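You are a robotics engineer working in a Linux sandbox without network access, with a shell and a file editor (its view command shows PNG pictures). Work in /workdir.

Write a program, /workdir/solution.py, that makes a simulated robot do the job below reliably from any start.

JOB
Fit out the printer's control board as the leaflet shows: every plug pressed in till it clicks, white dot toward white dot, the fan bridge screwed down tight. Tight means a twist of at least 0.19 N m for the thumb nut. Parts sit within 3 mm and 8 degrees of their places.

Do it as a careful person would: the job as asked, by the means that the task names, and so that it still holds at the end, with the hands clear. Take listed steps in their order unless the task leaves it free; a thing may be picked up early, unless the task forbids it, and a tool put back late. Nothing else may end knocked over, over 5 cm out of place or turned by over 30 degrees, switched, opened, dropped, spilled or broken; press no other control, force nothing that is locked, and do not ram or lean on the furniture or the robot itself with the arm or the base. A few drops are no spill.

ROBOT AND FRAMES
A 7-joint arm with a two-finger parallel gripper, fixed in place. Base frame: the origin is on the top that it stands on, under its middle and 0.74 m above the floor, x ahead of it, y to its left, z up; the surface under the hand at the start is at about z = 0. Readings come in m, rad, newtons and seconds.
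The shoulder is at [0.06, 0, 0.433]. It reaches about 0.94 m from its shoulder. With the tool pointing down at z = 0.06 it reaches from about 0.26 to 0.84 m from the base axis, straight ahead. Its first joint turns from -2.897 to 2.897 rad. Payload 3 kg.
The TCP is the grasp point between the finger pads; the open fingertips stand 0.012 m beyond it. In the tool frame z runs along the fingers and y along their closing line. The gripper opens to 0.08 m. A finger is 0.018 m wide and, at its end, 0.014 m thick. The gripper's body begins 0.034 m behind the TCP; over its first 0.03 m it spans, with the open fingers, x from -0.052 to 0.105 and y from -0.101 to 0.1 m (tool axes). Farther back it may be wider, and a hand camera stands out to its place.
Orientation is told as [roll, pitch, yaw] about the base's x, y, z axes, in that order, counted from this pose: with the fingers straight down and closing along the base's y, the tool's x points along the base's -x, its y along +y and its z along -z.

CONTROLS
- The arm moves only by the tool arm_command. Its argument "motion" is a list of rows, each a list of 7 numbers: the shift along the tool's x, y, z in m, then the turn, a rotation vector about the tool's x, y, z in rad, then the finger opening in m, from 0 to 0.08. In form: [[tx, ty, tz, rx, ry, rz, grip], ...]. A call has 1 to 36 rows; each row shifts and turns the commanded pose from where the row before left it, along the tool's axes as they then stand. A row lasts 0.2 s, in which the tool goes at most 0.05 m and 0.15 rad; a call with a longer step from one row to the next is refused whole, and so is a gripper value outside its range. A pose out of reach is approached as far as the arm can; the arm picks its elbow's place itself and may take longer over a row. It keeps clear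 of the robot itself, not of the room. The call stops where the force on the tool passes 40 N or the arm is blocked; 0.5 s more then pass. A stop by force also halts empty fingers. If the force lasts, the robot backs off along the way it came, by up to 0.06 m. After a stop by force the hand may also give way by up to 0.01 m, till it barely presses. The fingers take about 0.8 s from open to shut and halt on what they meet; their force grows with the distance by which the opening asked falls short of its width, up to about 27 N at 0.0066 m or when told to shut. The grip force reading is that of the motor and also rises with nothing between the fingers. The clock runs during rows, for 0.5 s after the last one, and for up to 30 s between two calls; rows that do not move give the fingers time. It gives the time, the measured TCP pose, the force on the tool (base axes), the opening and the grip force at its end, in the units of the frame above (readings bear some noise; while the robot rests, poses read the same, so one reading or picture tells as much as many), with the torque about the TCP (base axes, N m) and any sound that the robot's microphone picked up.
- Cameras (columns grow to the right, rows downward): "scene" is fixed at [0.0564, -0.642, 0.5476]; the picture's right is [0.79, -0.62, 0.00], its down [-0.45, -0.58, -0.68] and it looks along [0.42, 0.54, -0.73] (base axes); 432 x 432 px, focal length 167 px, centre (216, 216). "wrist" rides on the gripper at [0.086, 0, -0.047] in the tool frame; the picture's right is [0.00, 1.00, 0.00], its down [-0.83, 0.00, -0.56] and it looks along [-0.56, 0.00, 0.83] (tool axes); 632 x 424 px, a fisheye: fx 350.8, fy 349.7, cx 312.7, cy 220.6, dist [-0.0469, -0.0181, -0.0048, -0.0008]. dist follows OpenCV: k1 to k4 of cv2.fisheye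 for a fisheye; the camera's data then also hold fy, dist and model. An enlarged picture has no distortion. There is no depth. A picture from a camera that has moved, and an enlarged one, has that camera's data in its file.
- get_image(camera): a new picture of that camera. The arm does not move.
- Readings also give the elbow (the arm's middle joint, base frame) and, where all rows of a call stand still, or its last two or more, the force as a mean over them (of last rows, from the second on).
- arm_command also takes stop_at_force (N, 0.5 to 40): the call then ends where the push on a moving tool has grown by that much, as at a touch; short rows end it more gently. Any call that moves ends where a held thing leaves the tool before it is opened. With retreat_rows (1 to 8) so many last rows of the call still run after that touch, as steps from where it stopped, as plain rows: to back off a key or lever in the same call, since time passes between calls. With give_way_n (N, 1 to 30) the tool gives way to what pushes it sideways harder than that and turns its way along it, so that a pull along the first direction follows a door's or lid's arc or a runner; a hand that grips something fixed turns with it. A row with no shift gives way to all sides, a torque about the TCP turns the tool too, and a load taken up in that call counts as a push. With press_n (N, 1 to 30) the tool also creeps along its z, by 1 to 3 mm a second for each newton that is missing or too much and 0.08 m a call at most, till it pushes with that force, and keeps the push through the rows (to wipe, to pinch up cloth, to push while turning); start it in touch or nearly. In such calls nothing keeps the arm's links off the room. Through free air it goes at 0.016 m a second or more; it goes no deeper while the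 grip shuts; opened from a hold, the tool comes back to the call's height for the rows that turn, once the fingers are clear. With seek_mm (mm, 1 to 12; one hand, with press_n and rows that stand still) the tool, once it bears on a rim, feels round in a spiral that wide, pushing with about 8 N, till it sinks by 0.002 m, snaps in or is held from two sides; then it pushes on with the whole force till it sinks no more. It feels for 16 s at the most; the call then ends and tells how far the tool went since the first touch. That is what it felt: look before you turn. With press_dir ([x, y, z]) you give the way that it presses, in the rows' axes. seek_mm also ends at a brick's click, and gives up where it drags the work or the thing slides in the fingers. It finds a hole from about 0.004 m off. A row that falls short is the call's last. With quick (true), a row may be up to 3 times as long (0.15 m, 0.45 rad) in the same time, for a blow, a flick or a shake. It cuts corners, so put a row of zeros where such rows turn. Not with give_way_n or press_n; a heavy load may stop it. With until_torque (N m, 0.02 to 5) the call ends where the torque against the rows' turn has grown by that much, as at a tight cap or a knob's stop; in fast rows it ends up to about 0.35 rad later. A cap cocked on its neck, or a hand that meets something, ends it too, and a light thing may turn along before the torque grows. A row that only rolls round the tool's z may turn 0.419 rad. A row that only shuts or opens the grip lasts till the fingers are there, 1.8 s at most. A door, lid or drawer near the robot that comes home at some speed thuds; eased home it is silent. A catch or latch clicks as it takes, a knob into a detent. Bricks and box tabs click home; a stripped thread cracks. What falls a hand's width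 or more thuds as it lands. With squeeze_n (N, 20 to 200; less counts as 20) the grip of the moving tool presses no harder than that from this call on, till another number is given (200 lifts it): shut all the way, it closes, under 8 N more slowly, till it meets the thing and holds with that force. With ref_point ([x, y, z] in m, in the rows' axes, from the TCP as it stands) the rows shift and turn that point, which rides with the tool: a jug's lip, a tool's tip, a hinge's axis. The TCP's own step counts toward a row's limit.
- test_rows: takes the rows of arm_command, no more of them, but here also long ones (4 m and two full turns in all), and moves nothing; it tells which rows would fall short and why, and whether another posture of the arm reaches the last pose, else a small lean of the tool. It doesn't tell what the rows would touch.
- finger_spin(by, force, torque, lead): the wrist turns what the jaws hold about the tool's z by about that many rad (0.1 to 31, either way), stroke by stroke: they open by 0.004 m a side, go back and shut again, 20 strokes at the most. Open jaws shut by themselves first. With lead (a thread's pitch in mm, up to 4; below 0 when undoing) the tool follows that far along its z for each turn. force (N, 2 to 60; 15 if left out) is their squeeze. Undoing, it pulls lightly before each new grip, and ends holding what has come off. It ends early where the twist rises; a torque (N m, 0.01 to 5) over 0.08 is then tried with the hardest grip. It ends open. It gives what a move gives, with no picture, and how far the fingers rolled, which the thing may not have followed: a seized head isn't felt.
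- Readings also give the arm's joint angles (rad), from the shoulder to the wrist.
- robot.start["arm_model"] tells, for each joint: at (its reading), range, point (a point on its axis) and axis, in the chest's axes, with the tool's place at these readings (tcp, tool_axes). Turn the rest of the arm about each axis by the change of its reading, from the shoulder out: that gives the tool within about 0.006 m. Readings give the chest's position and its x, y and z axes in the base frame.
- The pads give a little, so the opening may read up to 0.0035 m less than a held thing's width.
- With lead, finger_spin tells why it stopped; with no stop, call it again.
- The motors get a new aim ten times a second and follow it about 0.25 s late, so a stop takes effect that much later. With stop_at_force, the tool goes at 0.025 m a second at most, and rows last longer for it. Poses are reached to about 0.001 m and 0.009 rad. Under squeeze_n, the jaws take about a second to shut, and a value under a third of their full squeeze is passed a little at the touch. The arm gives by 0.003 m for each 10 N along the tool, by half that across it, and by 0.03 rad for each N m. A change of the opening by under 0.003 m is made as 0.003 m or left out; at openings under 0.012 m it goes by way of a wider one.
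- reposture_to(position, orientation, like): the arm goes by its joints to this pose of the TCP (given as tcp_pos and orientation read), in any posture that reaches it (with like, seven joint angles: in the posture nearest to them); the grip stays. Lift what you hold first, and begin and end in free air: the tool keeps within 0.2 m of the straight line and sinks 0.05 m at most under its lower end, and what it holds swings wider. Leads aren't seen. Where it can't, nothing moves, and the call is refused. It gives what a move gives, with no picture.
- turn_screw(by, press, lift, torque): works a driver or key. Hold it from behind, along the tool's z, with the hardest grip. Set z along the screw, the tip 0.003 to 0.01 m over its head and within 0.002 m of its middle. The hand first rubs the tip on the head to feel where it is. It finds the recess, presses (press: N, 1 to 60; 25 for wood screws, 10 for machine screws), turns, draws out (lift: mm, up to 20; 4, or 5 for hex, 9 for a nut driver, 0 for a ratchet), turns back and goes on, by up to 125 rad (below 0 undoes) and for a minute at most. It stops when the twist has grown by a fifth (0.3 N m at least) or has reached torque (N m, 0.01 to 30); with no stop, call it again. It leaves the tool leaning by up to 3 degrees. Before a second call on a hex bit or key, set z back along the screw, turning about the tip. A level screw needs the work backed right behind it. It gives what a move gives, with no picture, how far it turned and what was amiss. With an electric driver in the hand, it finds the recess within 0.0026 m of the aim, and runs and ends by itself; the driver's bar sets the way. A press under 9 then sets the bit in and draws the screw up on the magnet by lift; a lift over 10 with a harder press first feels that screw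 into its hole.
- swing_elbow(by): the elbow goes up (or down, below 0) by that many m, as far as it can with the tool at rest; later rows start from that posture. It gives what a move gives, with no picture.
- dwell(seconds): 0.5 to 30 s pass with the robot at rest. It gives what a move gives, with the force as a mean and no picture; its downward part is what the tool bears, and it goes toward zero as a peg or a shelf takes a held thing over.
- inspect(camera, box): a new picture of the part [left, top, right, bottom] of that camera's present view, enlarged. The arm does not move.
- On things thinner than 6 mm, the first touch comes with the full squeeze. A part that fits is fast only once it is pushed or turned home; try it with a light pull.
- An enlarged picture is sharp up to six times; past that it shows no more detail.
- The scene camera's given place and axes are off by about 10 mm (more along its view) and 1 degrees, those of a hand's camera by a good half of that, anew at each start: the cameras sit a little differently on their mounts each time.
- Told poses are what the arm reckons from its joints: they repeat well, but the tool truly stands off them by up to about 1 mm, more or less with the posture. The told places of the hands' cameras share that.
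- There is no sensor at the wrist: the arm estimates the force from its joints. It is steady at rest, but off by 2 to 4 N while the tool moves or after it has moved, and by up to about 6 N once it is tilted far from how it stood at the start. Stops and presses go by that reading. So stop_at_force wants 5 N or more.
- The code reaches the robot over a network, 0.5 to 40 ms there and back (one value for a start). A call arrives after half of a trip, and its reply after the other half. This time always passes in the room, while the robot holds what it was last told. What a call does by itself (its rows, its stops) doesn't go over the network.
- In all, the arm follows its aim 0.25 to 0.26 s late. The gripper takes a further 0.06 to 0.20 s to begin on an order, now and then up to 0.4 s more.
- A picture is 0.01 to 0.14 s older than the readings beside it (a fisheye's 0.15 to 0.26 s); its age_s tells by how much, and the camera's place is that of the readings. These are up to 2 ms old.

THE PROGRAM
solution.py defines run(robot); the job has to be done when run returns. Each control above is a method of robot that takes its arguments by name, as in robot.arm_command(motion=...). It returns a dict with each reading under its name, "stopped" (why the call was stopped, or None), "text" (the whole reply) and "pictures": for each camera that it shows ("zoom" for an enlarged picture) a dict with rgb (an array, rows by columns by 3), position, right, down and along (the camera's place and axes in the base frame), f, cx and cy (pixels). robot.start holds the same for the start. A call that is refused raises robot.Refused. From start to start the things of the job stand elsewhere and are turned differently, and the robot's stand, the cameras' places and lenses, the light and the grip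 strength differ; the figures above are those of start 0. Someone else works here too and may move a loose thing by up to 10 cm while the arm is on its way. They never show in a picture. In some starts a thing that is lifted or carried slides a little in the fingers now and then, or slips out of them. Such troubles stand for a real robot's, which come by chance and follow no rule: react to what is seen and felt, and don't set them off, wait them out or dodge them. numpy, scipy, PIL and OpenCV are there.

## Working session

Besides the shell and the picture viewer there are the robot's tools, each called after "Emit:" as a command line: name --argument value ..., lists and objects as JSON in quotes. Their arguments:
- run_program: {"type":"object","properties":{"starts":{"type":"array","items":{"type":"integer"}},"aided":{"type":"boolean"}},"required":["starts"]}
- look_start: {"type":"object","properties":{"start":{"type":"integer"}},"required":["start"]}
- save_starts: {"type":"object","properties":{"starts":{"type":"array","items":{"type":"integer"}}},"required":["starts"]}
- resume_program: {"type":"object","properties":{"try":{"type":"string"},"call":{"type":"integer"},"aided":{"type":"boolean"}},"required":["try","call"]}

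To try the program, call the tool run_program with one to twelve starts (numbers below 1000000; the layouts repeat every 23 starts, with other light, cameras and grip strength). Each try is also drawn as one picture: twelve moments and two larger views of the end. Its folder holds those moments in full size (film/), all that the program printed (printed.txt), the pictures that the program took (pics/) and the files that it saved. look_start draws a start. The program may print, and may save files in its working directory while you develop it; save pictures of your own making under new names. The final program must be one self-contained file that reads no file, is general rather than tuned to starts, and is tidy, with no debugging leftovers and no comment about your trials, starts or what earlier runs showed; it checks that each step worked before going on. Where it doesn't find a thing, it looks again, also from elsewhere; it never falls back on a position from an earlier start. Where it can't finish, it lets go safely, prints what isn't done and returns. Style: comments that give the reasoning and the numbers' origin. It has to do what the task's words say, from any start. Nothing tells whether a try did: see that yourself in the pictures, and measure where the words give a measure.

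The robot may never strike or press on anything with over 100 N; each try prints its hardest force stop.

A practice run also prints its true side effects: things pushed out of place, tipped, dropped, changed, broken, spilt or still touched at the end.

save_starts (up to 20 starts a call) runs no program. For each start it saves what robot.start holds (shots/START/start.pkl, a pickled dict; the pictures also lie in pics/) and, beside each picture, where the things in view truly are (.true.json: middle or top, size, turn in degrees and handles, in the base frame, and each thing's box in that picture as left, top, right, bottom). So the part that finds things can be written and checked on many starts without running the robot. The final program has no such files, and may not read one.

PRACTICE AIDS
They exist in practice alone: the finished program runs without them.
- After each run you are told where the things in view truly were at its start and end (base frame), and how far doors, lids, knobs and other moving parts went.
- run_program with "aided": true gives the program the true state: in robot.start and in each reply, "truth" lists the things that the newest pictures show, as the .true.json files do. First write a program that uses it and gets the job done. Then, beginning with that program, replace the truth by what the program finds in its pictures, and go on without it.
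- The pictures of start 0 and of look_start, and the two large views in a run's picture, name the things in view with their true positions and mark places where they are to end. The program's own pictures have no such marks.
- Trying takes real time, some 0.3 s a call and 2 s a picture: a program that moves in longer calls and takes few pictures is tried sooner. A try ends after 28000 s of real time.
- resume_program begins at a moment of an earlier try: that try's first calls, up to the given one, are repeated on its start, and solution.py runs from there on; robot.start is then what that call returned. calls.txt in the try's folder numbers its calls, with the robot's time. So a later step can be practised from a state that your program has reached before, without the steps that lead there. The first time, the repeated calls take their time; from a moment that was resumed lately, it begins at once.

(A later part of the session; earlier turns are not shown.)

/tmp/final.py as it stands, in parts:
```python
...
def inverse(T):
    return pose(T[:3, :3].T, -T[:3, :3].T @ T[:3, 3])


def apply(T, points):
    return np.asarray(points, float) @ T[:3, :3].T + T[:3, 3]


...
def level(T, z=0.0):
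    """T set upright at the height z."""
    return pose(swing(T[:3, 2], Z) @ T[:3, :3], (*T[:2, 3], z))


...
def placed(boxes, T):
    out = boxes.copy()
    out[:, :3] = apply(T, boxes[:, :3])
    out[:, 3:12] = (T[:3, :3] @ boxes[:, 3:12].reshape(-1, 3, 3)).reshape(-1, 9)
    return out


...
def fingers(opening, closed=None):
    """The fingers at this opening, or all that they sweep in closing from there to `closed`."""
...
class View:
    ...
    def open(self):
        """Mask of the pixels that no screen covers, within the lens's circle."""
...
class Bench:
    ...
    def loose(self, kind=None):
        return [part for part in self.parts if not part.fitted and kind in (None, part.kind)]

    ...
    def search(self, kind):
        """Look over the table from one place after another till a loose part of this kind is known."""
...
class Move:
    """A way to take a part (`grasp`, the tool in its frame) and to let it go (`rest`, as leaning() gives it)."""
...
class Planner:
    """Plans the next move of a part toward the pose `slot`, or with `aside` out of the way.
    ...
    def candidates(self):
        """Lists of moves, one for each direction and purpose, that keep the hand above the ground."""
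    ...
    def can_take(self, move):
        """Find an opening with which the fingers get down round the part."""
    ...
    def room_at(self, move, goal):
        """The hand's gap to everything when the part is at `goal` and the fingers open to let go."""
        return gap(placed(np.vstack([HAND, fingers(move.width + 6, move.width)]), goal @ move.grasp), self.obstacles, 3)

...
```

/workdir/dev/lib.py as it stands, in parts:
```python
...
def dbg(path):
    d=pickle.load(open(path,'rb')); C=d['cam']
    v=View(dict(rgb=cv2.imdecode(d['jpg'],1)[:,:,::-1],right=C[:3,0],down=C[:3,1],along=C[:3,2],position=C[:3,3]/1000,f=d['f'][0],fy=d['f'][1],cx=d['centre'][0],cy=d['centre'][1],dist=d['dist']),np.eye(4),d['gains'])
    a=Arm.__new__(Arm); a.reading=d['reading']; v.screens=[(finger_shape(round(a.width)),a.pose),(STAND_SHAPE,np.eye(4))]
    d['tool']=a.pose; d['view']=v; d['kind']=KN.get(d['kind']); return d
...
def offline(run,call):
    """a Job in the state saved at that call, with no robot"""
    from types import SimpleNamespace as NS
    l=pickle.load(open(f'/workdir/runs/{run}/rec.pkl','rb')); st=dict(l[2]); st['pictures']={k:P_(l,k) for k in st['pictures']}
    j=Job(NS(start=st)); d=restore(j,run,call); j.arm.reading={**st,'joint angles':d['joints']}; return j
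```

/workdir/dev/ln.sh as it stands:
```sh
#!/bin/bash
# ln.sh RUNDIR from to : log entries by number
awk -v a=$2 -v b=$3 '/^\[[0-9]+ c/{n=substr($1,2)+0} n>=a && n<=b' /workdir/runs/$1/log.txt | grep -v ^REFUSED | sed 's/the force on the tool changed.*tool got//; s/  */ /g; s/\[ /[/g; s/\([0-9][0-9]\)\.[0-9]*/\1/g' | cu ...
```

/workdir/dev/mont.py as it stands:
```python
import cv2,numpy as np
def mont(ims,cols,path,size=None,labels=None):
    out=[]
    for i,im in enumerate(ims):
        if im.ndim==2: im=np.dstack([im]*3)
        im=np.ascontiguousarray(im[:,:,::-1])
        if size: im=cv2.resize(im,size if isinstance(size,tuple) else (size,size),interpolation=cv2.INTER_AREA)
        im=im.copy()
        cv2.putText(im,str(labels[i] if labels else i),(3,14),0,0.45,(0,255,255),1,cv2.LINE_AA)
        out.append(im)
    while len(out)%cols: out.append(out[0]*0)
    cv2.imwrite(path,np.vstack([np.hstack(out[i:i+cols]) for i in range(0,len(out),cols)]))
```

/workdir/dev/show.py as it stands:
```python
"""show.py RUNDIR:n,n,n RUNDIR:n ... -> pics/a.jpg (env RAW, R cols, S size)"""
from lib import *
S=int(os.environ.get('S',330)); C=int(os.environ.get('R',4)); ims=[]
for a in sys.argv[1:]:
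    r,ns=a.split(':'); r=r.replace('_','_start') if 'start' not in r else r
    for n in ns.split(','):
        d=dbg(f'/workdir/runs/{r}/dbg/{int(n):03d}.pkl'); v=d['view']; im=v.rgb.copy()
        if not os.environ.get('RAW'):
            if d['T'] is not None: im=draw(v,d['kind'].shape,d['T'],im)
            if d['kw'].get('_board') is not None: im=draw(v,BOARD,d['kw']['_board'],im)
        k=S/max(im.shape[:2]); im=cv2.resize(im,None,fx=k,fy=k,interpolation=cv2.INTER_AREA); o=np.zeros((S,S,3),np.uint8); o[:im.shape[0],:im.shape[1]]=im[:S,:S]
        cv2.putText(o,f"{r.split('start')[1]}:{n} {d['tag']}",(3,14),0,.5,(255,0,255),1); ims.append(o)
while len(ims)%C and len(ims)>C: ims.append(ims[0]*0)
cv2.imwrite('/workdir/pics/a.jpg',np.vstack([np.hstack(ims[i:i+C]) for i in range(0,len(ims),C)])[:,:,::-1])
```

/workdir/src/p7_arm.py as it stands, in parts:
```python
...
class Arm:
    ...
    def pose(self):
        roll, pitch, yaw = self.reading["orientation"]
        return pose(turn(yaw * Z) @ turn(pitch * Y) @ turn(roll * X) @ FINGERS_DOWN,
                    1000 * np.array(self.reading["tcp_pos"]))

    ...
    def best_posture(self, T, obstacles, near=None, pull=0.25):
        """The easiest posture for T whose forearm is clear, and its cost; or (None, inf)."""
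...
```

```bash
cd /workdir; cat dev/t_off.py; cat src/p4_things.py; ls runs/034_start27/state runs/034_start39/state
```

```text
from lib import *
np.set_printoptions(precision=2,suppress=True,linewidth=200)
j=offline(sys.argv[1],int(sys.argv[2])); b=j.bench; kind,place,depth=STEPS[j.done]
print(kind.name,[(p.kind.name,p.middle.round(),p.T[2,:3]) for p in b.loose(kind)])
t=time.time()
for pl in j.planners(kind,b.board@pose(p=place)):
    ms=list(itertools.islice(pl.moves(),int(sys.argv[3]) if len(sys.argv)>3 else 5))
    print(pl.part.kind.name,'aside',pl.aside,'slack',pl.slack,len(ms),round(time.time()-t,1))
    for m in ms: print('  ',m.purpose,round(m.cost,1),m.lean,round(m.width,1),round(m.opening),m.grasp[:3,3],m.tool[2,:3],m.tool[:3,3])
    if ms: break
# ----------------------------------------------------------------------------------------------
# The things of the job. All sizes were measured by fitting these models to enlarged pictures.
# A part's frame: the middle of its underside, z up as it is fitted, its white dot toward +y.
# ----------------------------------------------------------------------------------------------

class Kind:
    """A kind of part.

    `blocks` are (w, d, z0, z1, y, axes): its bulk, and the axes along which fingers may close on
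    each piece. `turns` are the turns about z that leave it the same. `lean` is how far from
    upright it may be let go on the table and still settle upright, about half its tipping angle.
    `mark` is the pose of its white dot. `cube` tells that its body looks much the same from all sides.
    """

    def __init__(self, name, main, solids, blocks, turns=(0,), lean=0, mark=None, fillers=(), spacing=1.0, cube=False):
        self.name, self.main, self.blocks, self.turns, self.lean = name, main, blocks, turns, lean
        self.mark = mark
        self.shape = Shape(solids + ([] if mark is None else [dot(mark)]), spacing, fillers)
        self.boxes = np.array([box((-w / 2, y - d / 2, z0), (w / 2, y + d / 2, z1)) for w, d, z0, z1, y, _ in blocks])
        self.height = self.shape.high[2]
        self.radius = norm(self.shape.high - self.shape.low) / 2
        self.round = len(turns) > 2
        # Other poses, in its own frame, that only small things tell from the true one.
        centre = np.mean(blocks[-1][2:4]) * Z
        tips = [np.eye(3), about(Y, 180)] + [about(axis, a) for axis in (X, Y) for a in (-90, 90) if cube]
        spins = [about(Z, a) for a in range(0, 360, 90 if cube else 180) if a not in turns[1:]]
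        self.lookalikes = [pose(A @ B, centre - A @ B @ centre) for A in tips for B in spins][1:]


def keyed_foot(w, d, height, key):
    side = outline(w, d, key=key)
    return stack((outline(w - 1.6, d - 1.6, key=key - 0.5), 0), (side, 0.8), (side, height))


def dot(T):
    return "white", apply(T, prism(circle(1.5, sides=12), 0, 0.1))


def driver(name, colour):
    return Kind(name, colour,
                [("black", keyed_foot(12.4, 19, 8, 3)), ("purple", block(16.5, 25, 8, 9.6, bevel=0.3)),
                 (colour, block(13.2, 13.7, 9.6, 11.7, 0, -1)),
                 *[(colour, block(1.4, 13.6, 11.7, 22.9, x, -1)) for x in (-5.75, 5.75)]],
                [(12.4, 19, 0, 8, 0, ""), (16.5, 25, 8, 9.6, 0, "xy"), (13.2, 13.7, 9.6, 22.9, -1, "xy")],
                lean=13, mark=pose(p=(5.4, 9.6, 9.6)), fillers=[(colour, block(11.5, 13.4, 11.7, 22.8, 0, -1))])


def fuse(name, colour):
    blades = [stack((outline(0.3, 3.5, 0, y), 0), (outline(1.2, 5.2, 0, y), 0.7), (outline(1.2, 5.2, 0, y), 6.7))
              for y in (-4.6, 4.6)]
    return Kind(name, colour, [(colour, block(5.3, 19, 6.7, 19, bevel=0.7)), *[("white", b) for b in blades]],
                [(1.2, 14.4, 0, 6.7, 0, ""), (5.3, 19, 6.7, 19, 0, "xy")], turns=(0, 180))


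ANY_TURN = tuple(range(0, 360, 15))
BLUE, GOLD = driver("blue driver", "blue"), driver("gold driver", "yellow")
RED, YELLOW = fuse("red fuse", "red"), fuse("yellow fuse", "yellow")
GREEN = Kind("green plug", "green",
             [("green", keyed_foot(12, 9, 7.9, 2.5)), ("green", block(15, 15, 7.9, 21.8, bevel=0.8)),
              *[("black", block(4.6, 0.1, 10.8, 16.9, x, -7.55)) for x in (-3.6, 3.6)]],
             [(12, 9, 0, 7.9, 0, ""), (15, 15, 7.9, 21.8, 0, "xy")], lean=10, mark=pose(p=(5, 5, 21.8)), cube=True)
RELAY = Kind("relay", "orange",
             [("black", keyed_foot(12, 16, 5.9, 3)), ("orange", block(17, 22, 5.9, 23.8, bevel=0.8))],
             [(12, 16, 0, 5.9, 0, ""), (17, 22, 5.9, 23.8, 0, "xy")], lean=10, mark=pose(p=(5.5, 8, 23.8)), cube=True)
RADIO = Kind("wireless module", "blue",
             [("black", keyed_foot(6, 19, 7.9, 2)), ("blue", block(1.6, 24, 7.9, 39.9)),
              ("white", block(2.6, 21.2, 10.2, 29.4, -2.0, bevel=0.5)), ("black", block(2.6, 20.2, 10.4, 29.4, 2.0)),
              *[("yellow", block(0.1, 1.2, 32, 38, -0.85, y)) for y in np.arange(-8.6, 4, 3)]],
             [(6, 19, 0, 7.9, 0, ""), (1.6, 24, 7.9, 39.9, 0, "y"), (6.7, 21.2, 10.2, 29.4, 0, "x")],
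             mark=pose(about(Y, -90), (-0.8, 9, 36)))
STICK = Kind("firmware stick", "teal",
             [("white", block(4.4, 12.1, 0, 12.4)),
              ("teal", stack((rounded(8.3, 18, 3), 12.4), (rounded(8.3, 18, 3), 40.4), (rounded(5.3, 15, 1.5), 42)))],
             [(4.4, 12.1, 0, 12.4, 0, ""), (8.3, 18, 12.4, 42, 0, "xy")], turns=(0, 180))
SPACER = Kind("spacer", "white",
              [("white", stack((circle(7.4), 0), (circle(8), 0.6), (circle(8), 33.4), (circle(7.4), 34))),
               ("any", prism(circle(3.3), -0.03, 34.03))], [(16, 16, 0, 34, 0, "y")], ANY_TURN, lean=12)
NUT = Kind("thumb nut", "yellow",
           [("yellow", prism(circle(12.4), 5, 14)), ("any", prism(circle(3.35), -0.03, 14.03))],
           [(14, 14, 0, 5, 0, ""), (24.6, 24.6, 5, 14, 0, "y")], ANY_TURN, lean=20,
           fillers=[("yellow", prism(circle(7), 0, 5))])
BRIDGE = Kind("fan bridge", "orange",
              [("orange", block(220, 44, 0, 4)), *[("any", prism(circle(3.45, x, 0, 12), -0.03, 4.03)) for x in (-96, 96)],
               *[("black", prism(rounded(40, 40, 3) + [x, 0], 4, 14)) for x in (-46, 0, 46)],
               *[("white", prism(circle(8.2, x, 0, 16), 14, 14.03)) for x in (-46, 0, 46)]],
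              [(220, 44, 0, 4, 0, "y"), (132, 40, 4, 14, 0, "y")], turns=(0, 180), lean=20, spacing=2)
KINDS = (BLUE, GOLD, GREEN, RED, YELLOW, RELAY, RADIO, STICK, SPACER, BRIDGE, NUT)

# The board's frame: the middle of the circuit board's top, x along it, y toward the leaflet.
BOARD_TOP = 9.8
POSTS = ((-96, 35), (96, 35))
POST_TOP = 45.4
SEAT = 1.4          # the sockets' floor
SOCKETS = [  # plug, x, y, opening w and d, height; in the leaflet's order (its steps 2 to 7)
    *[(BLUE, x, 35, 13.05, 19.6, 7.4) for x in (-64, -32, 0, 32)], (GOLD, 64, 35, 13.05, 19.6, 7.4),
    *[(GREEN, x, -40, 12.6, 9.6, 7.4) for x in (-92, -66, -40)],
    (RED, -12, -40, 1.8, 15, 6.3), (YELLOW, 10, -40, 1.8, 15, 6.3), (RELAY, 38, -40, 12.6, 16.6, 5.4),
    (RADIO, 68, -40, 6.6, 19.6, 7.4), (STICK, 94, -40, 5, 12.5, 10.5)]
BRIDGE_SEAT = SEAT + SPACER.height

# The leaflet's steps: a part, its place on the board, and how deep it goes in or on. A nut's
# place is on the tip of its thread.
STEPS = [*[(kind, (x, y, SEAT), h - SEAT) for kind, x, y, _, _, h in SOCKETS],
         *[(SPACER, (x, y, SEAT), POST_TOP - SEAT) for x, y in POSTS],
         (BRIDGE, (0, 35, BRIDGE_SEAT), POST_TOP - BRIDGE_SEAT),
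         *[(NUT, (x, y, POST_TOP - 0.5), 0.5) for x, y in POSTS]]


def board_model():
    solids = [("pcb", block(220, 140, -1.6, 0))]
    boxes = [box((-110, -70, -6), (110, 70, 0)), box((-129, -87, -10), (129, 87, -5.7)),
             box((-105, -8, 0), (-83, 2, 8)), box((-71, 61, 0), (71, 68, 6))]
    for kind, x, y, w, d, h in SOCKETS:
        wall = 1.5 if kind is STICK else 2
        profile = ((wall, 0), (wall, h), (1, h), (0, h - 1), (0, 0))    # with the 1 mm lead-in
        solids += [("any", stack(*[(outline(w + 2 * out, d + 2 * out, x, y)[[k - 1, k]], z) for out, z in profile]))
                   for k in range(4)]
        boxes.append(box((x - w / 2 - wall, y - d / 2 - wall, 0), (x + w / 2 + wall, y + d / 2 + wall, h)))
        if len(kind.turns) == 1:
            solids.append(dot(pose(p=(x + w / 2 + 2.7, y + d / 2 + 6.2, -0.05))))
    solids += [("any", block(12.7, 6.3, 0, 6, x, 64.5)) for x in range(-64, 65, 32)]
    solids += [("any", prism(circle(4, x, -3, 16), 0, 7.8)) for x in (-100, -88)]
    for x, y in POSTS:
        thread, tip = circle(3.05, x, y, 16), circle(2.2, x, y, 16)
        solids += [("any", prism(circle(2.8, x, y, 16), 0, 35.4)),
                   ("any", stack((thread, 35.4), (thread, 45.1), (tip, POST_TOP)))]
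        boxes.append(box((x - 3, y - 3, 0), (x + 3, y + 3, POST_TOP)))
    return Shape(solids, 1.6, [("any", block(258, 174, -9.8, -5.8))]), np.array(boxes)


BOARD, BOARD_BOXES = board_model()
WALL = np.array([box((-2000, 390, 0), (2000, 900, 2000))])      # behind the leaflet, with its cable trunk
PCB, PLATE = Shape([("pcb", block(220, 140, -1.6, 0))], 50), Shape([("white", block(258, 174, -9.8, -5.8))], 50)
TERMINALS = Shape([("green", block(w + 5, d + 5, 0, h, x, y)) for kind, x, y, w, d, h in SOCKETS if kind is GREEN], 50)


def holder_model(pockets):
    """A 6 mm tray with pockets (x, y, w, d) whose walls stand 4.5 mm high."""
    solids = [("white", block(w, d, 6, 10.5, x, y)) for x, y, w, d in pockets]
    solids.append(("white", prism(rounded(188, 128, 8), 0, 6)))
    return Shape(solids, 2.5), np.array([box(corners.min(0), corners.max(0)) for _, corners in solids])


DRIVER_HOLDER = holder_model([(x, y, 17.6, 24.2) for x in (-60, 0, 60) for y in (-35, 35)])
PLUG_HOLDER = holder_model([*[(x, 35, 17.2, 14.2) for x in (-69, -22, 25)], (70, 35, 11.2, 24.2),
                            (-69.5, -35, 6.2, 19.4), (-24, -35, 6.2, 19.4), (46, -35, 9.5, 17.2)])

# The leaflet is a card folded like a roof; its frame is the middle of its front foot.
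LEAFLET_HALF, LEAFLET_RIDGE, LEAFLET_BACK = 209, np.array([0, 147, 265]), 190
LEAFLET = Shape([("white", np.array([side * LEAFLET_HALF * X + corner for side in (-1, 1)
                                     for corner in (0 * Y, LEAFLET_RIDGE, LEAFLET_BACK * Y)]))], 6)
LEAFLET_BOXES = np.array([
    box((-LEAFLET_HALF, 0, 0), (LEAFLET_HALF, 0, norm(LEAFLET_RIDGE - foot)), 6, pose(swing(Z, LEAFLET_RIDGE - foot), foot))
    for foot in np.outer(np.linspace(0, LEAFLET_BACK, 4), Y)])


@functools.lru_cache
def finger_shape(opening):
    """The fingers as they hide things from the wrist camera (tool frame)."""
    solids = []
    for side in (-1, 1):
        y = side * (opening / 2 + 7)
        solids += [("any", block(19, 15, -7, 12.8, 0, y)),
                   ("any", stack((outline(21, 10, 0, y + side * 4), -7), (outline(23, 18, 0, y + side * 13), -34)))]
    return Shape(solids, spacing=50)


def pad_shape(opening):
    """The black finger pads, which show wider on the camera's side; a filler covers their grooved faces."""
    return Shape([("black", block(w, d, -4.75, 10.73, x, side * (opening + d) / 2))
                  for w, d, x in ((17.5, 8.35, -0.05), (0.1, 9.37, 8.75)) for side in (-1, 1)], 0.6,
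                 [("any", block(18, 2, -5, 11, 0, side * (opening / 2 + 0.7))) for side in (-1, 1)])
runs/034_start27/state:
108.pkl
161.pkl
201.pkl
240.pkl
300.pkl
337.pkl
376.pkl
415.pkl
458.pkl
486.pkl
54.pkl

runs/034_start39/state:
119.pkl
158.pkl
183.pkl
223.pkl
262.pkl
303.pkl
313.pkl
373.pkl
385.pkl
391.pkl
44.pkl
453.pkl
506.pkl
553.pkl
590.pkl
597.pkl
83.pkl
```

```bash
cd /workdir; cat src/p3_coll.py; grep -n "def " dev/lib.py; sed -n '/def restore/,/^def [a-z]*/p;/def offline/,/^def [a-z]*/p' dev/lib.py
```

```text
# ----------------------------------------------------------------------------------------------
# Clearance between the robot and the room. A box is a row: centre, axes (by columns), half
# sizes, and a padding all round.
# ----------------------------------------------------------------------------------------------

def box(low, high, padding=0.0, T=np.eye(4)):
    low, high = np.array(low, float), np.array(high, float)
    return np.r_[apply(T, (low + high) / 2), T[:3, :3].ravel(), abs(high - low) / 2, padding]


def placed(boxes, T):
    out = boxes.copy()
    out[:, :3] = apply(T, boxes[:, :3])
    out[:, 3:12] = (T[:3, :3] @ boxes[:, 3:12].reshape(-1, 3, 3)).reshape(-1, 9)
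    return out


def lowest(boxes, up):
    """How low the boxes reach, along the direction `up`."""
    reach = (abs(up @ boxes[:, 3:12].reshape(-1, 3, 3)) * boxes[:, 12:15]).sum(1) + boxes[:, 15]
    return (boxes[:, :3] @ up - reach).min()


def gap(first, second, enough=25.0):
    """The smallest gap between two sets of boxes, by separating axes; at most `enough`."""
    A, B = first[:, 3:12].reshape(-1, 3, 3), second[:, 3:12].reshape(-1, 3, 3)
    A2, B2 = A * first[:, None, 12:15], B * second[:, None, 12:15]
    rough = (abs(first[:, None, :3] - second[:, :3]) - abs(A2).sum(2)[:, None] - abs(B2).sum(2)).max(2)
    padding = first[:, None, 15] + second[:, 15]
    i, j = np.nonzero(rough - padding < enough)
    if not len(i):
        return enough
    a, b = A[i].transpose(0, 2, 1), B[j].transpose(0, 2, 1)
    between = first[i, :3] - second[j, :3]
    crossed = np.cross(a[:, :, None], b[:, None]).reshape(-1, 9, 3) + 1e-6 * a[:, :1]
    axes = unit(np.concatenate([a, b, crossed, between[:, None] + 1e-6], 1))
    gaps = abs(axes @ between[..., None])[..., 0] - abs(axes @ np.concatenate([A2[i], B2[j]], 2)).sum(2)
    return min(enough, (gaps.max(1) - padding[i, j]).min())


# The hand in the tool frame, measured in enlarged side views of it.
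TIP, FINGER_HALF = 12.3, 9.3
OUTRIGGERS = np.array([box((-12, -13, -12), (12, 13, 12), 2, pose(about(Y, -34.3), (92, 0, -66))),   # camera
                       box((-52, -17, -83), (-26, 17, -45), 2)])                # block opposite to it
HAND = np.array([
    box((-21, -102, -52), (21, 102, -34), 2), box((-26, -103, -75), (26, 103, -52), 2),
    box((-32, -104, -126), (32, 104, -75), 2), *OUTRIGGERS,
    box((26, -7, -100), (85, 7, -68), 2),                                       # the camera's bracket
    box((-25, -85, -150), (25, 85, -120), 20), box((0, 0, -245), (0, 0, -170), 54)])

# The table; the arm's own trunk; the plate that it stands on, which overhangs the table; its mast.
TABLE = np.array([box((-2000, -2000, -100), (2000, 2000, 0))])
TRUNK = np.array([box((-20, 0, 100), (60, 0, 170), 75), box((60, 0, 100), (60, 0, 440), 75)])
STAND = np.array([*TRUNK, box((-300, -130, 72), (147, 222, 103), 4), box((-300, -95, 0), (100, 185, 72)),
                  box((-165, 168, 100), (-165, 168, 2000), 55)])


def fingers(opening, closed=None):
    """The fingers at this opening, or all that they sweep in closing from there to `closed`."""
    inner, outer = (opening if closed is None else closed) / 2, opening / 2
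    steps = ((FINGER_HALF, 14.5, -8, TIP), (10.5, 21, -18, -8), (10.5, 27, -34, -18))
    return np.array([[0, side * (inner + outer + thick) / 2, (z0 + z1) / 2, *np.eye(3).ravel(),
                      half, (outer + thick - inner) / 2, (z1 - z0) / 2, 0]
                     for half, thick, z0, z1 in steps for side in (-1, 1)])


def forearm(q):
    """The tool pose for joint angles q, and boxes round the forearm and the wrist's cross joint."""
    T, elbow, wrist = forward(q)
    across = unit(np.cross(T[:3, 2], T[:3, 3] - wrist))
    along = unit(elbow - wrist - across * ((elbow - wrist) @ across))
    frame = pose(np.c_[np.cross(across, along), across, along], wrist)
    return T, np.array([box((0, -70, 0), (0, 70, 130), 58, frame), box((0, 0, 130), (0, 0, 390), 85, frame)])
8:def draw(view,shape,T,im=None,up=1,col=None):
16:def fit_dims(model,par,groups,free,sigmas,spacing=1.0,fixpose=False,verbose=True):
40:def tri(obs):
45:def load(run): return pickle.load(open(glob.glob(f'/workdir/runs/{run}*/log.pkl')[0],'rb'))
46:def pic(path,mount=np.eye(4)):
49:def mk(s,spacing=1.0): return Shape([x for x in s if x[0][0]!='_'],spacing,[(x[0][1:],x[1]) for x in s if x[0][0]=='_'])
52:    def __init__(s,robot): s.r=robot; s.start=robot.start; s.Refused=robot.Refused; s.f=open('rec.pkl','wb'); s.n=0; s.put('start',{},robot.start); s.t=0
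53:    def put(s,name,kw,r):
57:    def __getattr__(s,name):
58:        def f(**kw):
64:def rec(run):
69:def P_(l,k=None):
73:def DEBUG(tag,view=None,kind=None,T=None,**kw):
84:def dbg(path):
90:def audit(robot,j):
101:def restore(j,run,call):
106:def offline(run,call):
def restore(j,run,call):
    d=pickle.load(open(f'/workdir/runs/{run}/state/{call}.pkl','rb')); b=j.bench
    b.board,b.leaflet,b.bare,b.failed_grips=d['board'],d['leaflet'],d['bare'],d['failed']; b.holders=[(*H,T) for H,T in zip((DRIVER_HOLDER,PLUG_HOLDER),d['holders'])]; b.parts=[]
    for n,T,r,f,m in d['parts']: P=Part(KN[n],T,r); P.fitted=f; P.moves=m; b.parts.append(P)
    j.arm.mount,j.done,j.arm.aim,j.arm.grip=d['mount'],d['done'],d['aim'],d['grip']; return d
def offline(run,call):
def offline(run,call):
    """a Job in the state saved at that call, with no robot"""
    from types import SimpleNamespace as NS
    l=pickle.load(open(f'/workdir/runs/{run}/rec.pkl','rb')); st=dict(l[2]); st['pictures']={k:P_(l,k) for k in st['pictures']}
    j=Job(NS(start=st)); d=restore(j,run,call); j.arm.reading={**st,'joint angles':d['joints']}; return j
```

```bash
cd /workdir/dev; cat > t_a.py <<'E'
from lib import *
np.set_printoptions(precision=2,suppress=True,linewidth=200)
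j=offline('034_start27',486); b=j.bench; kind,place,depth=STEPS[j.done]
P=b.loose(kind)[0]; P.T=dbg('/workdir/runs/034_start27/dbg/312.pkl')['T']; P.T=level(P.T,0); P.moves=1
slot=b.board@pose(p=place)
print([(p.kind.name,apply(inverse(b.board),p.middle).round()) for p in b.loose()])
print('leaflet',apply(inverse(b.board),b.leaflet[:3,3]))
for alone in (False,True):
  pl=Planner(b,P,slot,alone=alone)
  for costs,det in pl.candidates():
    if det[0] is FIT and abs(det[4][2,2])>0.9999:
        purpose, up, limit, T, R, places, widths=det
        leans=pl.leans(purpose,up,limit,R,places,widths.max())
        for i in np.argsort(costs+leans)[:3]:
            m=Move(purpose,up,T,pose(R,places[i]),widths[i],0,costs[i])
            tk=pl.can_take(m); m.posture=b.arm.best_posture(m.tool,pl.obstacles)[0]
            hand=placed(np.vstack([HAND, fingers(m.width + 6, m.width)]), slot @ m.grasp)
            print(alone,R[:,1],places[i],widths[i],leans[i],tk,m.posture is not None,pl.room_at(m,slot),[(p.kind.name,round(gap(hand,p.boxes),1)) for p in b.parts if gap(hand,p.boxes)<3], b.arm.best_posture(slot@m.grasp,pl.obstacles)[1])
E
python t_a.py
```

```text
[('thumb nut', array([ -99., -192.,   -3.])), ('relay', array([-158.,  120.,    2.])), ('fan bridge', array([   3., -129.,   -4.])), ('spacer', array([-229., -128.,    7.])), ('wireless module', array([361.,  45.,  16.])), ('firmware stick', array([337., -26.,  17.])), ('thumb nut', array([ 219., -183.,   -3.])), ('spacer', array([283., -97.,   7.]))]
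leaflet [ 97.53 189.18  -9.62]
False [-1.  0.  0.] [ 0.    0.   20.85] 17.0 0.0 False True -0.6499895657207109 [('yellow fuse', np.float64(-0.6))] 0.35731412344421737
False [-1.  0.  0.] [ 0.    0.   22.85] 17.0 0.0 False True -0.6499869765393669 [('yellow fuse', np.float64(-0.6))] 0.3572382900889279
False [-1.  0.  0.] [ 0.    0.   19.85] 17.0 0.0 False True -0.649990860311382 [('yellow fuse', np.float64(-0.6))] 0.3573591622507495
False [1. 0. 0.] [ 0.    0.   20.85] 17.0 0.0 True True -0.6499895657207109 [('yellow fuse', np.float64(-0.6))] 1.126058012784684
False [1. 0. 0.] [ 0.    0.   22.85] 17.0 0.0 True True -0.6499869765393669 [('yellow fuse', np.float64(-0.6))] 1.1263120937330582
False [1. 0. 0.] [ 0.    0.   19.85] 17.0 0.0 True True -0.649990860311382 [('yellow fuse', np.float64(-0.6))] 1.1259374338068393
False [0. 1. 0.] [ 0.    0.   20.85] 22.0 0.0 False True 3 [] 0.7381698979594927
False [0. 1. 0.] [ 0.    0.   19.85] 22.0 0.0 False True 3 [] 0.7380732399200073
False [0. 1. 0.] [ 0.    0.   22.85] 22.0 0.0 False True 3 [] 0.738377474810174
False [ 0. -1.  0.] [ 0.    0.   20.85] 22.0 0.0 False True 3 [] 0.05831832767909975
False [ 0. -1.  0.] [ 0.    0.   19.85] 22.0 0.0 False True 3 [] 0.059182606858962095
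False [ 0. -1.  0.] [ 0.    0.   22.85] 22.0 0.0 False True 3 [] 0.0565993264565811
True [-1.  0.  0.] [ 0.    0.   20.85] 17.0 0.0 False True -0.6499895657207109 [('yellow fuse', np.float64(-0.6))] 0.35731412344421737
True [-1.  0.  0.] [ 0.    0.   22.85] 17.0 0.0 False True -0.6499869765393669 [('yellow fuse', np.float64(-0.6))] 0.3572382900889279
True [-1.  0.  0.] [ 0.    0.   19.85] 17.0 0.0 False True -0.649990860311382 [('yellow fuse', np.float64(-0.6))] 0.3573591622507495
True [1. 0. 0.] [ 0.    0.   20.85] 17.0 0.0 True True -0.6499895657207109 [('yellow fuse', np.float64(-0.6))] 1.126058012784684
True [1. 0. 0.] [ 0.    0.   22.85] 17.0 0.0 True True -0.6499869765393669 [('yellow fuse', np.float64(-0.6))] 1.1263120937330582
True [1. 0. 0.] [ 0.    0.   19.85] 17.0 0.0 True True -0.649990860311382 [('yellow fuse', np.float64(-0.6))] 1.1259374338068393
True [0. 1. 0.] [ 0.    0.   20.85] 22.0 0.0 False True 3 [] 0.7381698979594927
True [0. 1. 0.] [ 0.    0.   19.85] 22.0 0.0 False True 3 [] 0.7380732399200073
True [0. 1. 0.] [ 0.    0.   22.85] 22.0 0.0 False True 3 [] 0.738377474810174
True [ 0. -1.  0.] [ 0.    0.   20.85] 22.0 0.0 False True 3 [] 0.05831832767909975
True [ 0. -1.  0.] [ 0.    0.   19.85] 22.0 0.0 False True 3 [] 0.059182606858962095
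True [ 0. -1.  0.] [ 0.    0.   22.85] 22.0 0.0 False True 3 [] 0.0565993264565811
```

```bash
cd /workdir; W=230 dev/ln.sh 034_start42 340 392 | grep -v "depth\| place "; grep -n "plugged firm\|press\|enter" runs/034_start42/log.txt | tail -22 | cut -c1-250
```

```text
[340 c568] held firmware stick [591 111 88] up [0.01 -0. 1. ] ratings=[1.62] change=[-1.87 -0.6 0.74 0.39 -0.43 -0.06]
[342 c571] held firmware stick [592 111 49] up [0.01 -0. 1. ] ratings=[1.56] change=[-0.67 -0.29 0.64 -0.01 -0.36 0.08]
[345 c571] lineup off=[-0.42 0.02 0.58 -0.08 -0.51 -0.07] lag=[-0.23 0.29 -0.04 -0.16 -0.09 -0.15]
[346 c573] held firmware stick [592 111 43] up [-0. -0. 1.] ratings=[1.52] change=[-0.96 0.26 0.45 -0.06 0.05 0.01]
[349 c573] lineup off=[-0.35 -0.31 -0.34 0.01 0.15 -0.07] lag=[-0.64 -0.24 0.88 -0.1 -0.1 -0.14]
[350 c575] enter left=9.34 off=[0.27 0.43 9.34] force=[0.5 -1.6 1.7] heard=
[351 c576] press off=[-4.63 -0.37 -2.16] force=[-1.2 -0.8 1.1] heard= stopped=stopped in row 10: it sank and bears again, or is held from two sides; the commanded pose is now the measured one
[352 c581] plugged firmware stick [589 110 35] up [-0.06 0.06 1. ] ratings=[0.36] off=[-2.56 -2.17 3.57] lean=4.84 true=[117]
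[353 c584] plugged firmware stick [588 111 36] up [-0.05 0.04 1. ] ratings=[0.38] off=[-3.02 -1.08 4.09] lean=3.62 true=[117]
[354 c584] MISHAP text=the firmware stick stands askew in its socket at=[592 111 80] t=867
[355 c590] board score=0.5 step=[-1.25 -2.8 2.8 ]
[356 c590] scan blobs=['teal [619 113] 384', 'white [594 92] 150', 'white [554 111] 307', 'white [500 112] 757', 'white [597 112] 169', 'white [509 93] 111', 'white [448 94] 378', 'white [406 91] 191', 'white [438 125] 265', 'whit
[357 c591] pocket firmware stick [788 83 27] up [0. -0. 1.] ratings=[0.34]
[358 c592] examine firmware stick [612 114 14] up [0.89 0.02 -0.45] ratings=[1.55]
[359 c592] plan firmware stick purpose=lay cost=10 lean=3 width=18 opening=34 tcp=[8.9 0. 21 ] up=[0.45 -0.02 -0.89] d=[225 102]
[360 c594] refit firmware stick [611 113 15] up [0.89 0. -0.45] ratings=[1.57 1.57] dot=0 change=[-0.85 -1.2 -0.73 0.79 -0.01 -0.21] settle=0.76
[361 c594] plan firmware stick purpose=lay cost=10 lean=3 width=18 opening=34 tcp=[8.9 0. 21 ] up=[0.45 -0. -0.89] d=[1.32 1.03]
[362 c597] grip off=[0.76 -0.34 -0.56] width=17 want=18 force=[-0.7 -0.1 2.7] ff=25
[363 c602] held firmware stick [609 -66 72] up [1. 0.01 -0.03] ratings=[1.66] change=[0. -0.12 -0.01 0.12 0.11 -0.34]
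[365 c604] set lean=0 left=-0.22 off=[0.07 0.28 -0.22] force=[-1.5 -1.4 3.8]
[366 c606] plan firmware stick purpose=fit cost=5.05 lean=0 width=18 opening=34 tcp=[11 0. 35] up=[0.78 -0. -0.63] d=[14 50]
[367 c610] refit firmware stick [609 -65 2.6] up [0.99 -0. -0.14] ratings=[1.59 1.59] dot=0 change=[-0.15 0.88 1.45 6.99 4.05 0.13] settle=4.2
[368 c610] plan firmware stick purpose=fit cost=4.68 lean=5 width=18 opening=34 tcp=[10 0. 28] up=[0.77 0. -0.64] d=[6.5 0.71]
[369 c613] grip off=[0.24 -0.09 0.52] width=17 want=18 force=[-1.4 -0.5 2. ] ff=25
[370 c619] held firmware stick [591 111 89] up [0.04 0. 1. ] ratings=[1.39] change=[-0.06 -0.61 0.56 -0.07 -2.75 -0.06]
[372 c622] held firmware stick [587 111 51 ] up [0.1 0. 0.99] ratings=[1.46] change=[-2.52 -0.2 1.2 0.22 1.17 -0.17]
[375 c622] lineup off=[1.29 -0.54 0.3 -0.09 0.8 0.04] lag=[0.11 0.08 0.13 0.06 -0.23 0.16]
[376 c624] held firmware stick [589 110 44] up [0.1 0. 0.99] ratings=[1.46] change=[-1.12 0.11 0.76 -0.05 0.45 0.12]
[379 c624] lineup off=[0.3 0.51 -0.36 -0.17 0.69 0.25] lag=[0.34 0.69 0.5 -0.24 0.06 0.21]
[380 c626] enter left=9.56 off=[0.43 -0.56 9.56] force=[0. 0.2 3.1] heard=
[381 c627] seek off=[-2.47 1.14 -1.34] force=[0.4 0.2 1.3] heard= stopped=stopped in row 10: it sank and bears again, or is held from two sides; the commanded pose is now the measured one
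[382 c628] press off=[-1.67 1.14 -1.34] force=[-2.5 -0.2 11] heard= stopped=None
[383 c634] plugged firmware stick [591 111 35] up [-0.09 0.01 1. ] ratings=[1.35] off=[-3.37 0.7 3.64] lean=5.36 true=[4]
[384 c638] right off=[4.22 0.56 -2.76] force=[-2.1 -0.8 27] heard= width=17
[385 c642] plugged firmware stick [592 112 35 ] up [-0.11 0.01 0.99] ratings=[1.36] off=[-2.94 1.61 3.01] lean=6.37 true=[7]
[386 c646] right off=[4.52 0.26 -0.96] force=[0.9 -0.2 27] heard= width=17
[387 c650] plugged firmware stick [593 111 35] up [-0.1 -0.03 0.99] ratings=[0.35] off=[-1.92 -0.11 3.46] lean=6.05 true=[118]
[388 c653] plugged firmware stick [588 112 36] up [0.06 0.01 1. ] ratings=[0.41] off=[-2.82 1.34 4.16] lean=3.63 true=[118]
[389 c653] MISHAP text=the firmware stick stands askew in its socket at=[593 111 80] t=963
[390 c659] board score=0.53 step=[0.05 0.12 0.03]
[391 c659] scan blobs=['teal [616 112] 384', 'white [594 92] 153', 'white [555 109] 265', 'white [596 110] 157', 'white [479 107] 300', 'white [519 112] 199', 'white [448 93] 369', 'white [498 115] 225', 'white [404 91] 210', 'whi
[392 c660] pocket firmware stick [788 83 27] up [-0.01 -0. 1. ] ratings=[0.34]
384:[382 c628] press  off=[-1.67  1.14 -1.34] force=[-2.5 -0.2 11.8] heard= stopped=None
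385:[383 c634] plugged firmware stick [591.5 111.9  35.7] up [-0.09  0.01  1.  ] ratings=[1.35] off=[-3.37  0.7   3.64] lean=5.36 true=[4]
387:[385 c642] plugged firmware stick [592.3 112.9  35. ] up [-0.11  0.01  0.99] ratings=[1.36] off=[-2.94  1.61  3.01] lean=6.37 true=[7]
389:[387 c650] plugged firmware stick [593.1 111.7  35.5] up [-0.1  -0.03  0.99] ratings=[0.35] off=[-1.92 -0.11  3.46] lean=6.05 true=[118]
390:[388 c653] plugged firmware stick [588.8 112.4  36.3] up [0.06 0.01 1.  ] ratings=[0.41] off=[-2.82  1.34  4.16] lean=3.63 true=[118]
417:[415 c696] enter  left=9.58 off=[-0.12  0.01  9.58] force=[0.2 2.2 2.8] heard=
419:[417 c698] press  off=[-1.52  1.11 -1.62] force=[-3.   0.5 13.3] heard= stopped=None
420:[418 c704] plugged firmware stick [593.1 111.6  35.7] up [ 0.11 -0.01  0.99] ratings=[0.42] off=[-2.04  0.36  3.63] lean=6.31 true=[104]
421:[419 c707] plugged firmware stick [590.4 111.   35.9] up [-0.01  0.01  1.  ] ratings=[0.53] off=[-2.17 -0.58  3.71] lean=0.99 true=[104]
441:[439 c732] enter  left=6.27 off=[ 3.87 -0.18  6.27] force=[1.  1.8 3.3] heard=
442:[440 c733] press  off=[ 5.87  0.02 -1.23] force=[ 1.1 -0.1 12.4] heard= stopped=None
443:[441 c739] plugged firmware stick [591.  110.4  31.6] up [0.14 0.   0.99] ratings=[1.28] off=[ 0.96 -0.85 -0.34] lean=7.84 true=[49]
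445:[443 c747] plugged firmware stick [592.8 111.3  35.8] up [-0.1   0.01  0.99] ratings=[0.4] off=[-2.28  0.1   3.8 ] lean=5.93 true=[70]
446:[444 c750] plugged firmware stick [590.8 111.1  34. ] up [ 0.09 -0.02  1.  ] ratings=[0.4] off=[-0.11 -0.52  1.92] lean=5.47 true=[70]
466:[464 c776] enter  left=6.15 off=[ 0.06 -0.19  6.15] force=[-0.3  1.8  1.7] heard=
467:[465 c777] press  off=[ 0.26 -0.19  1.15] force=[-5.   1.1 18.9] heard=snap stopped=None
468:[466 c783] plugged firmware stick [592.8 110.8  31.9] up [0.01 0.   1.  ] ratings=[1.57] off=[-0.29 -0.64 -0.31] lean=0.6 true=[1]
488:[486 c807] enter  left=-0.6 off=[-0.49  0.18 -0.6 ] force=[-1.5 -1.4  4.8] heard=
506:[504 c831] enter  left=-1.86 off=[ 0.45  0.06 -1.86] force=[-1.7 -0.8  5.3] heard=
522:[520 c851] enter  left=-1.39 off=[ 0.06  0.04 -1.39] force=[-0.3 -1.3  2.3] heard=
538:[536 c871] enter  left=1.08 off=[-0.08 -0.09  1.08] force=[-1.8 -0.3  1.9] heard=
558:[556 c918] enter  left=0.07 off=[0.04 0.64 0.07] force=[-0.7  3.3  4.1] heard=
```

```bash
cd /workdir/dev; cat > t_ent.py <<'E'
import re,glob,sys,numpy as np
rows={}
for f in sorted(sum([glob.glob(f'/workdir/runs/{r}_*/log.txt') for r in sys.argv[2:]],[])):
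    L=open(f).read().split('\n'); kind=None
    for i,l in enumerate(L):
        m=re.match(r'\[\d+ c\d+\] held (.*?) \[',l)
        if m: kind=m[1]
        m=re.match(r'\[\d+ c\d+\] plan .* width=([\d.]+).* up=\[(.*?)\]',l)
        if m: w=m[1]; up=float(m[2].split()[2])
        m=re.match(r'\[(\d+) c\d+\] enter +left=([-\d.]+) off=\[(.*?)\]',l)
        if m and re.search(sys.argv[1],kind):
            nx=[re.sub(r' +',' ',re.sub(r'\[\d+ c\d+\] |force=|off=|heard=|stopped=.*','',x)) for x in L[i+1:i+3] if re.search('] (press|seek)',x)]
            print(f.split('/')[3][1:].replace('_start','_'),m[1],kind[:8],w,up,'left',m[2],re.sub(' +',' ',m[3]),'|',*nx)
E
python t_ent.py 'stick|wireless' 025 033 034 | sort -k3,3 -s
```

```text
25_25 373 firmware 18.0 -1.0 left 5.02  0.23 -0.14 5.02 | press [ 0.53 -0.54 -1.08] [-9.5 7.6 27.2] snap 
25_26 361 firmware 18.0 -1.0 left 5.28 0.41 0.33 5.28 | press [ 3.01 0.03 -1.92] [-2.7 -5.2 27.6] snap 
25_28 367 firmware 18.0 -1.0 left 5.64  0.47 -0.25 5.64 | press [1.17 0.45 0.74] [-5.9 -3.6 27.8] 
25_32 418 firmware 18.0 -1.0 left 3.85 0.81 0.32 3.85 | press [ 3.11 0.02 -2.85] [-6.6 -2.5 25.3] snap 
25_33 391 firmware 18.0 -1.0 left 5.16 -0.22 -0.04 5.16 | press [-0.42 -0.34 -1.24] [-1.4 10. 28.5] snap 
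25_34 356 firmware 18.0 -0.97 left 4.62 0. 0.49 4.62 | press [ 1.4 -1.01 -0.98] [-10.2 4.9 27.6] snap 
25_47 415 firmware 18.0 -0.64 left 5.35 -0.54 0.34 5.35 | press [1.76 0.34 2.05] [-3.1 -1. 17.9] 
33_14 391 firmware 8.3 -1.0 left 4.98  0.57 -0.55 4.98 | press [ 0.87 -0.25 -0.62] [-6.2 -1.5 29.3] snap 
33_26 357 firmware 18.0 -1.0 left 4.67 0.48 0.12 4.67 | press [ 2.28 0.52 -1.53] [-5.3 -6.2 27.4] snap 
33_30 363 firmware 18.0 -0.99 left 5.15  0.01 -0.76 5.15 | press [ 0.01 -3.16 -0.55] [-5.5 5.2 28.2] snap 
33_35 371 firmware 18.0 -1.0 left 4.09 -0.51 0.31 4.09 | press [ 0.19 0.41 -1.71] [-3.3 -4. 27. ] snap 
33_36 356 firmware 18.0 -1.0 left 4.55 -0.65 -0.41 4.55 | press [-0.55 -0.11 -1.05] [-8.7 -2.4 28.2] snap 
34_38 441 firmware 18.0 -1.0 left 4.25 -0.07 -0.12 4.25 | press [-0.07 -0.12 -1.55] [-4. -0.3 26.8] snap 
34_40 416 firmware 18.0 -1.0 left 5.18 -0.82 0.17 5.18 | press [ 0.78 1.67 -1.52] [-8.1 -0.2 27.4] snap 
34_41 368 firmware 18.0 -1.0 left 3.6 -0.45 -0.04 3.6  | press [ 1.65 -0.14 -1.8 ] [-7.2 -4.8 25.4] snap 
34_42 350 firmware 18.0 -1.0 left 9.34 0.27 0.43 9.34 | press [-4.63 -0.37 -2.16] [-1.2 -0.8 1.1] 
34_42 380 firmware 18.0 -0.64 left 9.56  0.43 -0.56 9.56 | seek [-2.47 1.14 -1.34] [0.4 0.2 1.3]  press [-1.67 1.14 -1.34] [-2.5 -0.2 11.8] 
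34_42 415 firmware 18.0 -0.64 left 9.58 -0.12 0.01 9.58 | seek [-3.12 0.81 -1.12] [-0.7 1.4 2.1]  press [-1.52 1.11 -1.62] [-3. 0.5 13.3] 
34_42 439 firmware 18.0 -0.7 left 6.27  3.87 -0.18 6.27 | press [ 5.87 0.02 -1.23] [ 1.1 -0.1 12.4] 
34_42 464 firmware 18.0 -0.94 left 6.15  0.06 -0.19 6.15 | press [ 0.26 -0.19 1.15] [-5. 1.1 18.9] snap 
34_43 438 firmware 18.0 -1.0 left 5.16 -0.56 -0.04 5.16 | press [ 0.44 0.06 -1.04] [-8.2 -3.7 26.6] snap 
34_44 412 firmware 18.0 -0.99 left 6.67  0.2 -0.98 6.67 | press [ 0.1 -1.88 -0.23] [-6. 7.3 27.7] snap 
34_45 365 firmware 18.0 -1.0 left 5.33 -1.5 -0.52 5.33 | press [ 0.5 -0.42 -2.37] [-9.8 -3.4 28.7] snap 
34_69 420 firmware 18.0 -1.0 left 4.16  0.01 -0.11 4.16 | press [ 0.41 -0.51 -1.34] [-6.1 7.9 27.7] snap 
25_25 356 wireless 24.0 -1.0 left 4.18 0.35 0.18 4.18 | press [ 1.65 -1.22 -0.92] [-8.7 3.4 29. ] snap 
25_26 344 wireless 24.0 -1.0 left 4.0  0.15 -0.4 4.  | press [ 1.15 0.1 -0.9 ] [-6.3 -6.2 28. ] snap 
25_28 350 wireless 24.0 -1.0 left 4.29 -0.05 0.29 4.29 | press [ 0.55 0.49 -0.31] [-7.3 -2.1 27.8] snap 
25_32 396 wireless 24.0 -0.97 left 6.97 -0.25 -0.1 6.97 | press [-4.55 1.5 1.87] [ 1.1 -0.5 1.1] 
25_33 374 wireless 24.0 -0.99 left 6.38 -0.21 -0.61 6.38 | press [ 0.29 -0.51 -1.32] [-0.6 -1.4 2.3] snap 
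25_34 339 wireless 24.0 -0.81 left 1.76  0.44 -0.14 1.76 | press [ 0.24 -0.24 -0.94] [-2.9 -0.3 10.9] snap 
25_47 391 wireless 24.0 -1.0 left 4.25 0.32 0.35 4.25 | press [1.52 0.45 0.45] [-6.8 -6.8 28.5] snap 
33_14 373 wireless 24.0 -1.0 left 2.96 0.27 0.9 2.96 | press [ 0.77 0.4 -0.74] [-5.2 1.3 26.2] snap 
33_26 339 wireless 24.0 -1.0 left 2.94  0.56 -0.33 2.94 | press [ 1.36 0.17 -1.56] [-3.9 -7.3 26.5] snap 
33_30 345 wireless 24.0 -0.93 left 3.58  0.53 -0.63 3.58 | press [ 0.43 -0.53 -0.32] [-0.2 0.9 8.2] snap 
33_35 353 wireless 24.0 -1.0 left 3.09  0.45 -0.01 3.09 | press [ 2.75 -0.01 -1.11] [-6.9 -3.1 26.8] snap 
33_36 336 wireless 24.0 -1.0 left 2.49 -0.25 -0.06 2.49 | press [ 0.05 -0.06 -1.01] [-9.1 -0.3 26.7] snap 
34_38 423 wireless 24.0 -1.0 left 1.56  0.01 -0.81 1.56 | press [ 0.51 -0.01 -1.94] [-7.1 -2.4 27.6] snap 
34_40 396 wireless 24.0 -1.0 left 3.83  0.57 -0.14 3.83 | press [ 1.87 1.36 -1.27] [-10.4 -2. 28.8] snap 
34_41 350 wireless 24.0 -0.81 left 3.84  0.91 -0.71 3.84 | press [ 0.71 -0.31 -0.36] [-3.8 -1.9 11.8] snap 
34_42 332 wireless 24.0 -1.0 left 2.96 0.06 0.24 2.96 | press [ 2.96 0.24 -1.44] [-5. -4.7 28.5] snap 
34_43 420 wireless 24.0 -1.0 left 7.35  0.53 -0.01 7.35 | press [-0.77 -0.11 0.05] [-1.3 0.2 1.9] snap 
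34_44 394 wireless 24.0 -0.87 left 1.79 0.24 0.18 1.79 | press [ 0.54 0.08 -0.91] [ 0.3 -0.5 7.5] snap 
34_45 347 wireless 24.0 -1.0 left 3.0 -0.43 -0.27 3.  | press [ 1.67 -0.17 -1.6 ] [-4.8 -3. 26.7] snap 
34_69 402 wireless 24.0 -0.98 left 3.13  0.73 -0.59 3.13 | press [ 1.03 -0.99 -0.77] [-3.3 7. 26.9] snap 
```

```bash
cd /workdir/dev; S=600 R=2 python show.py 034_42:348,378,383,466
```

```text
(no output)
```

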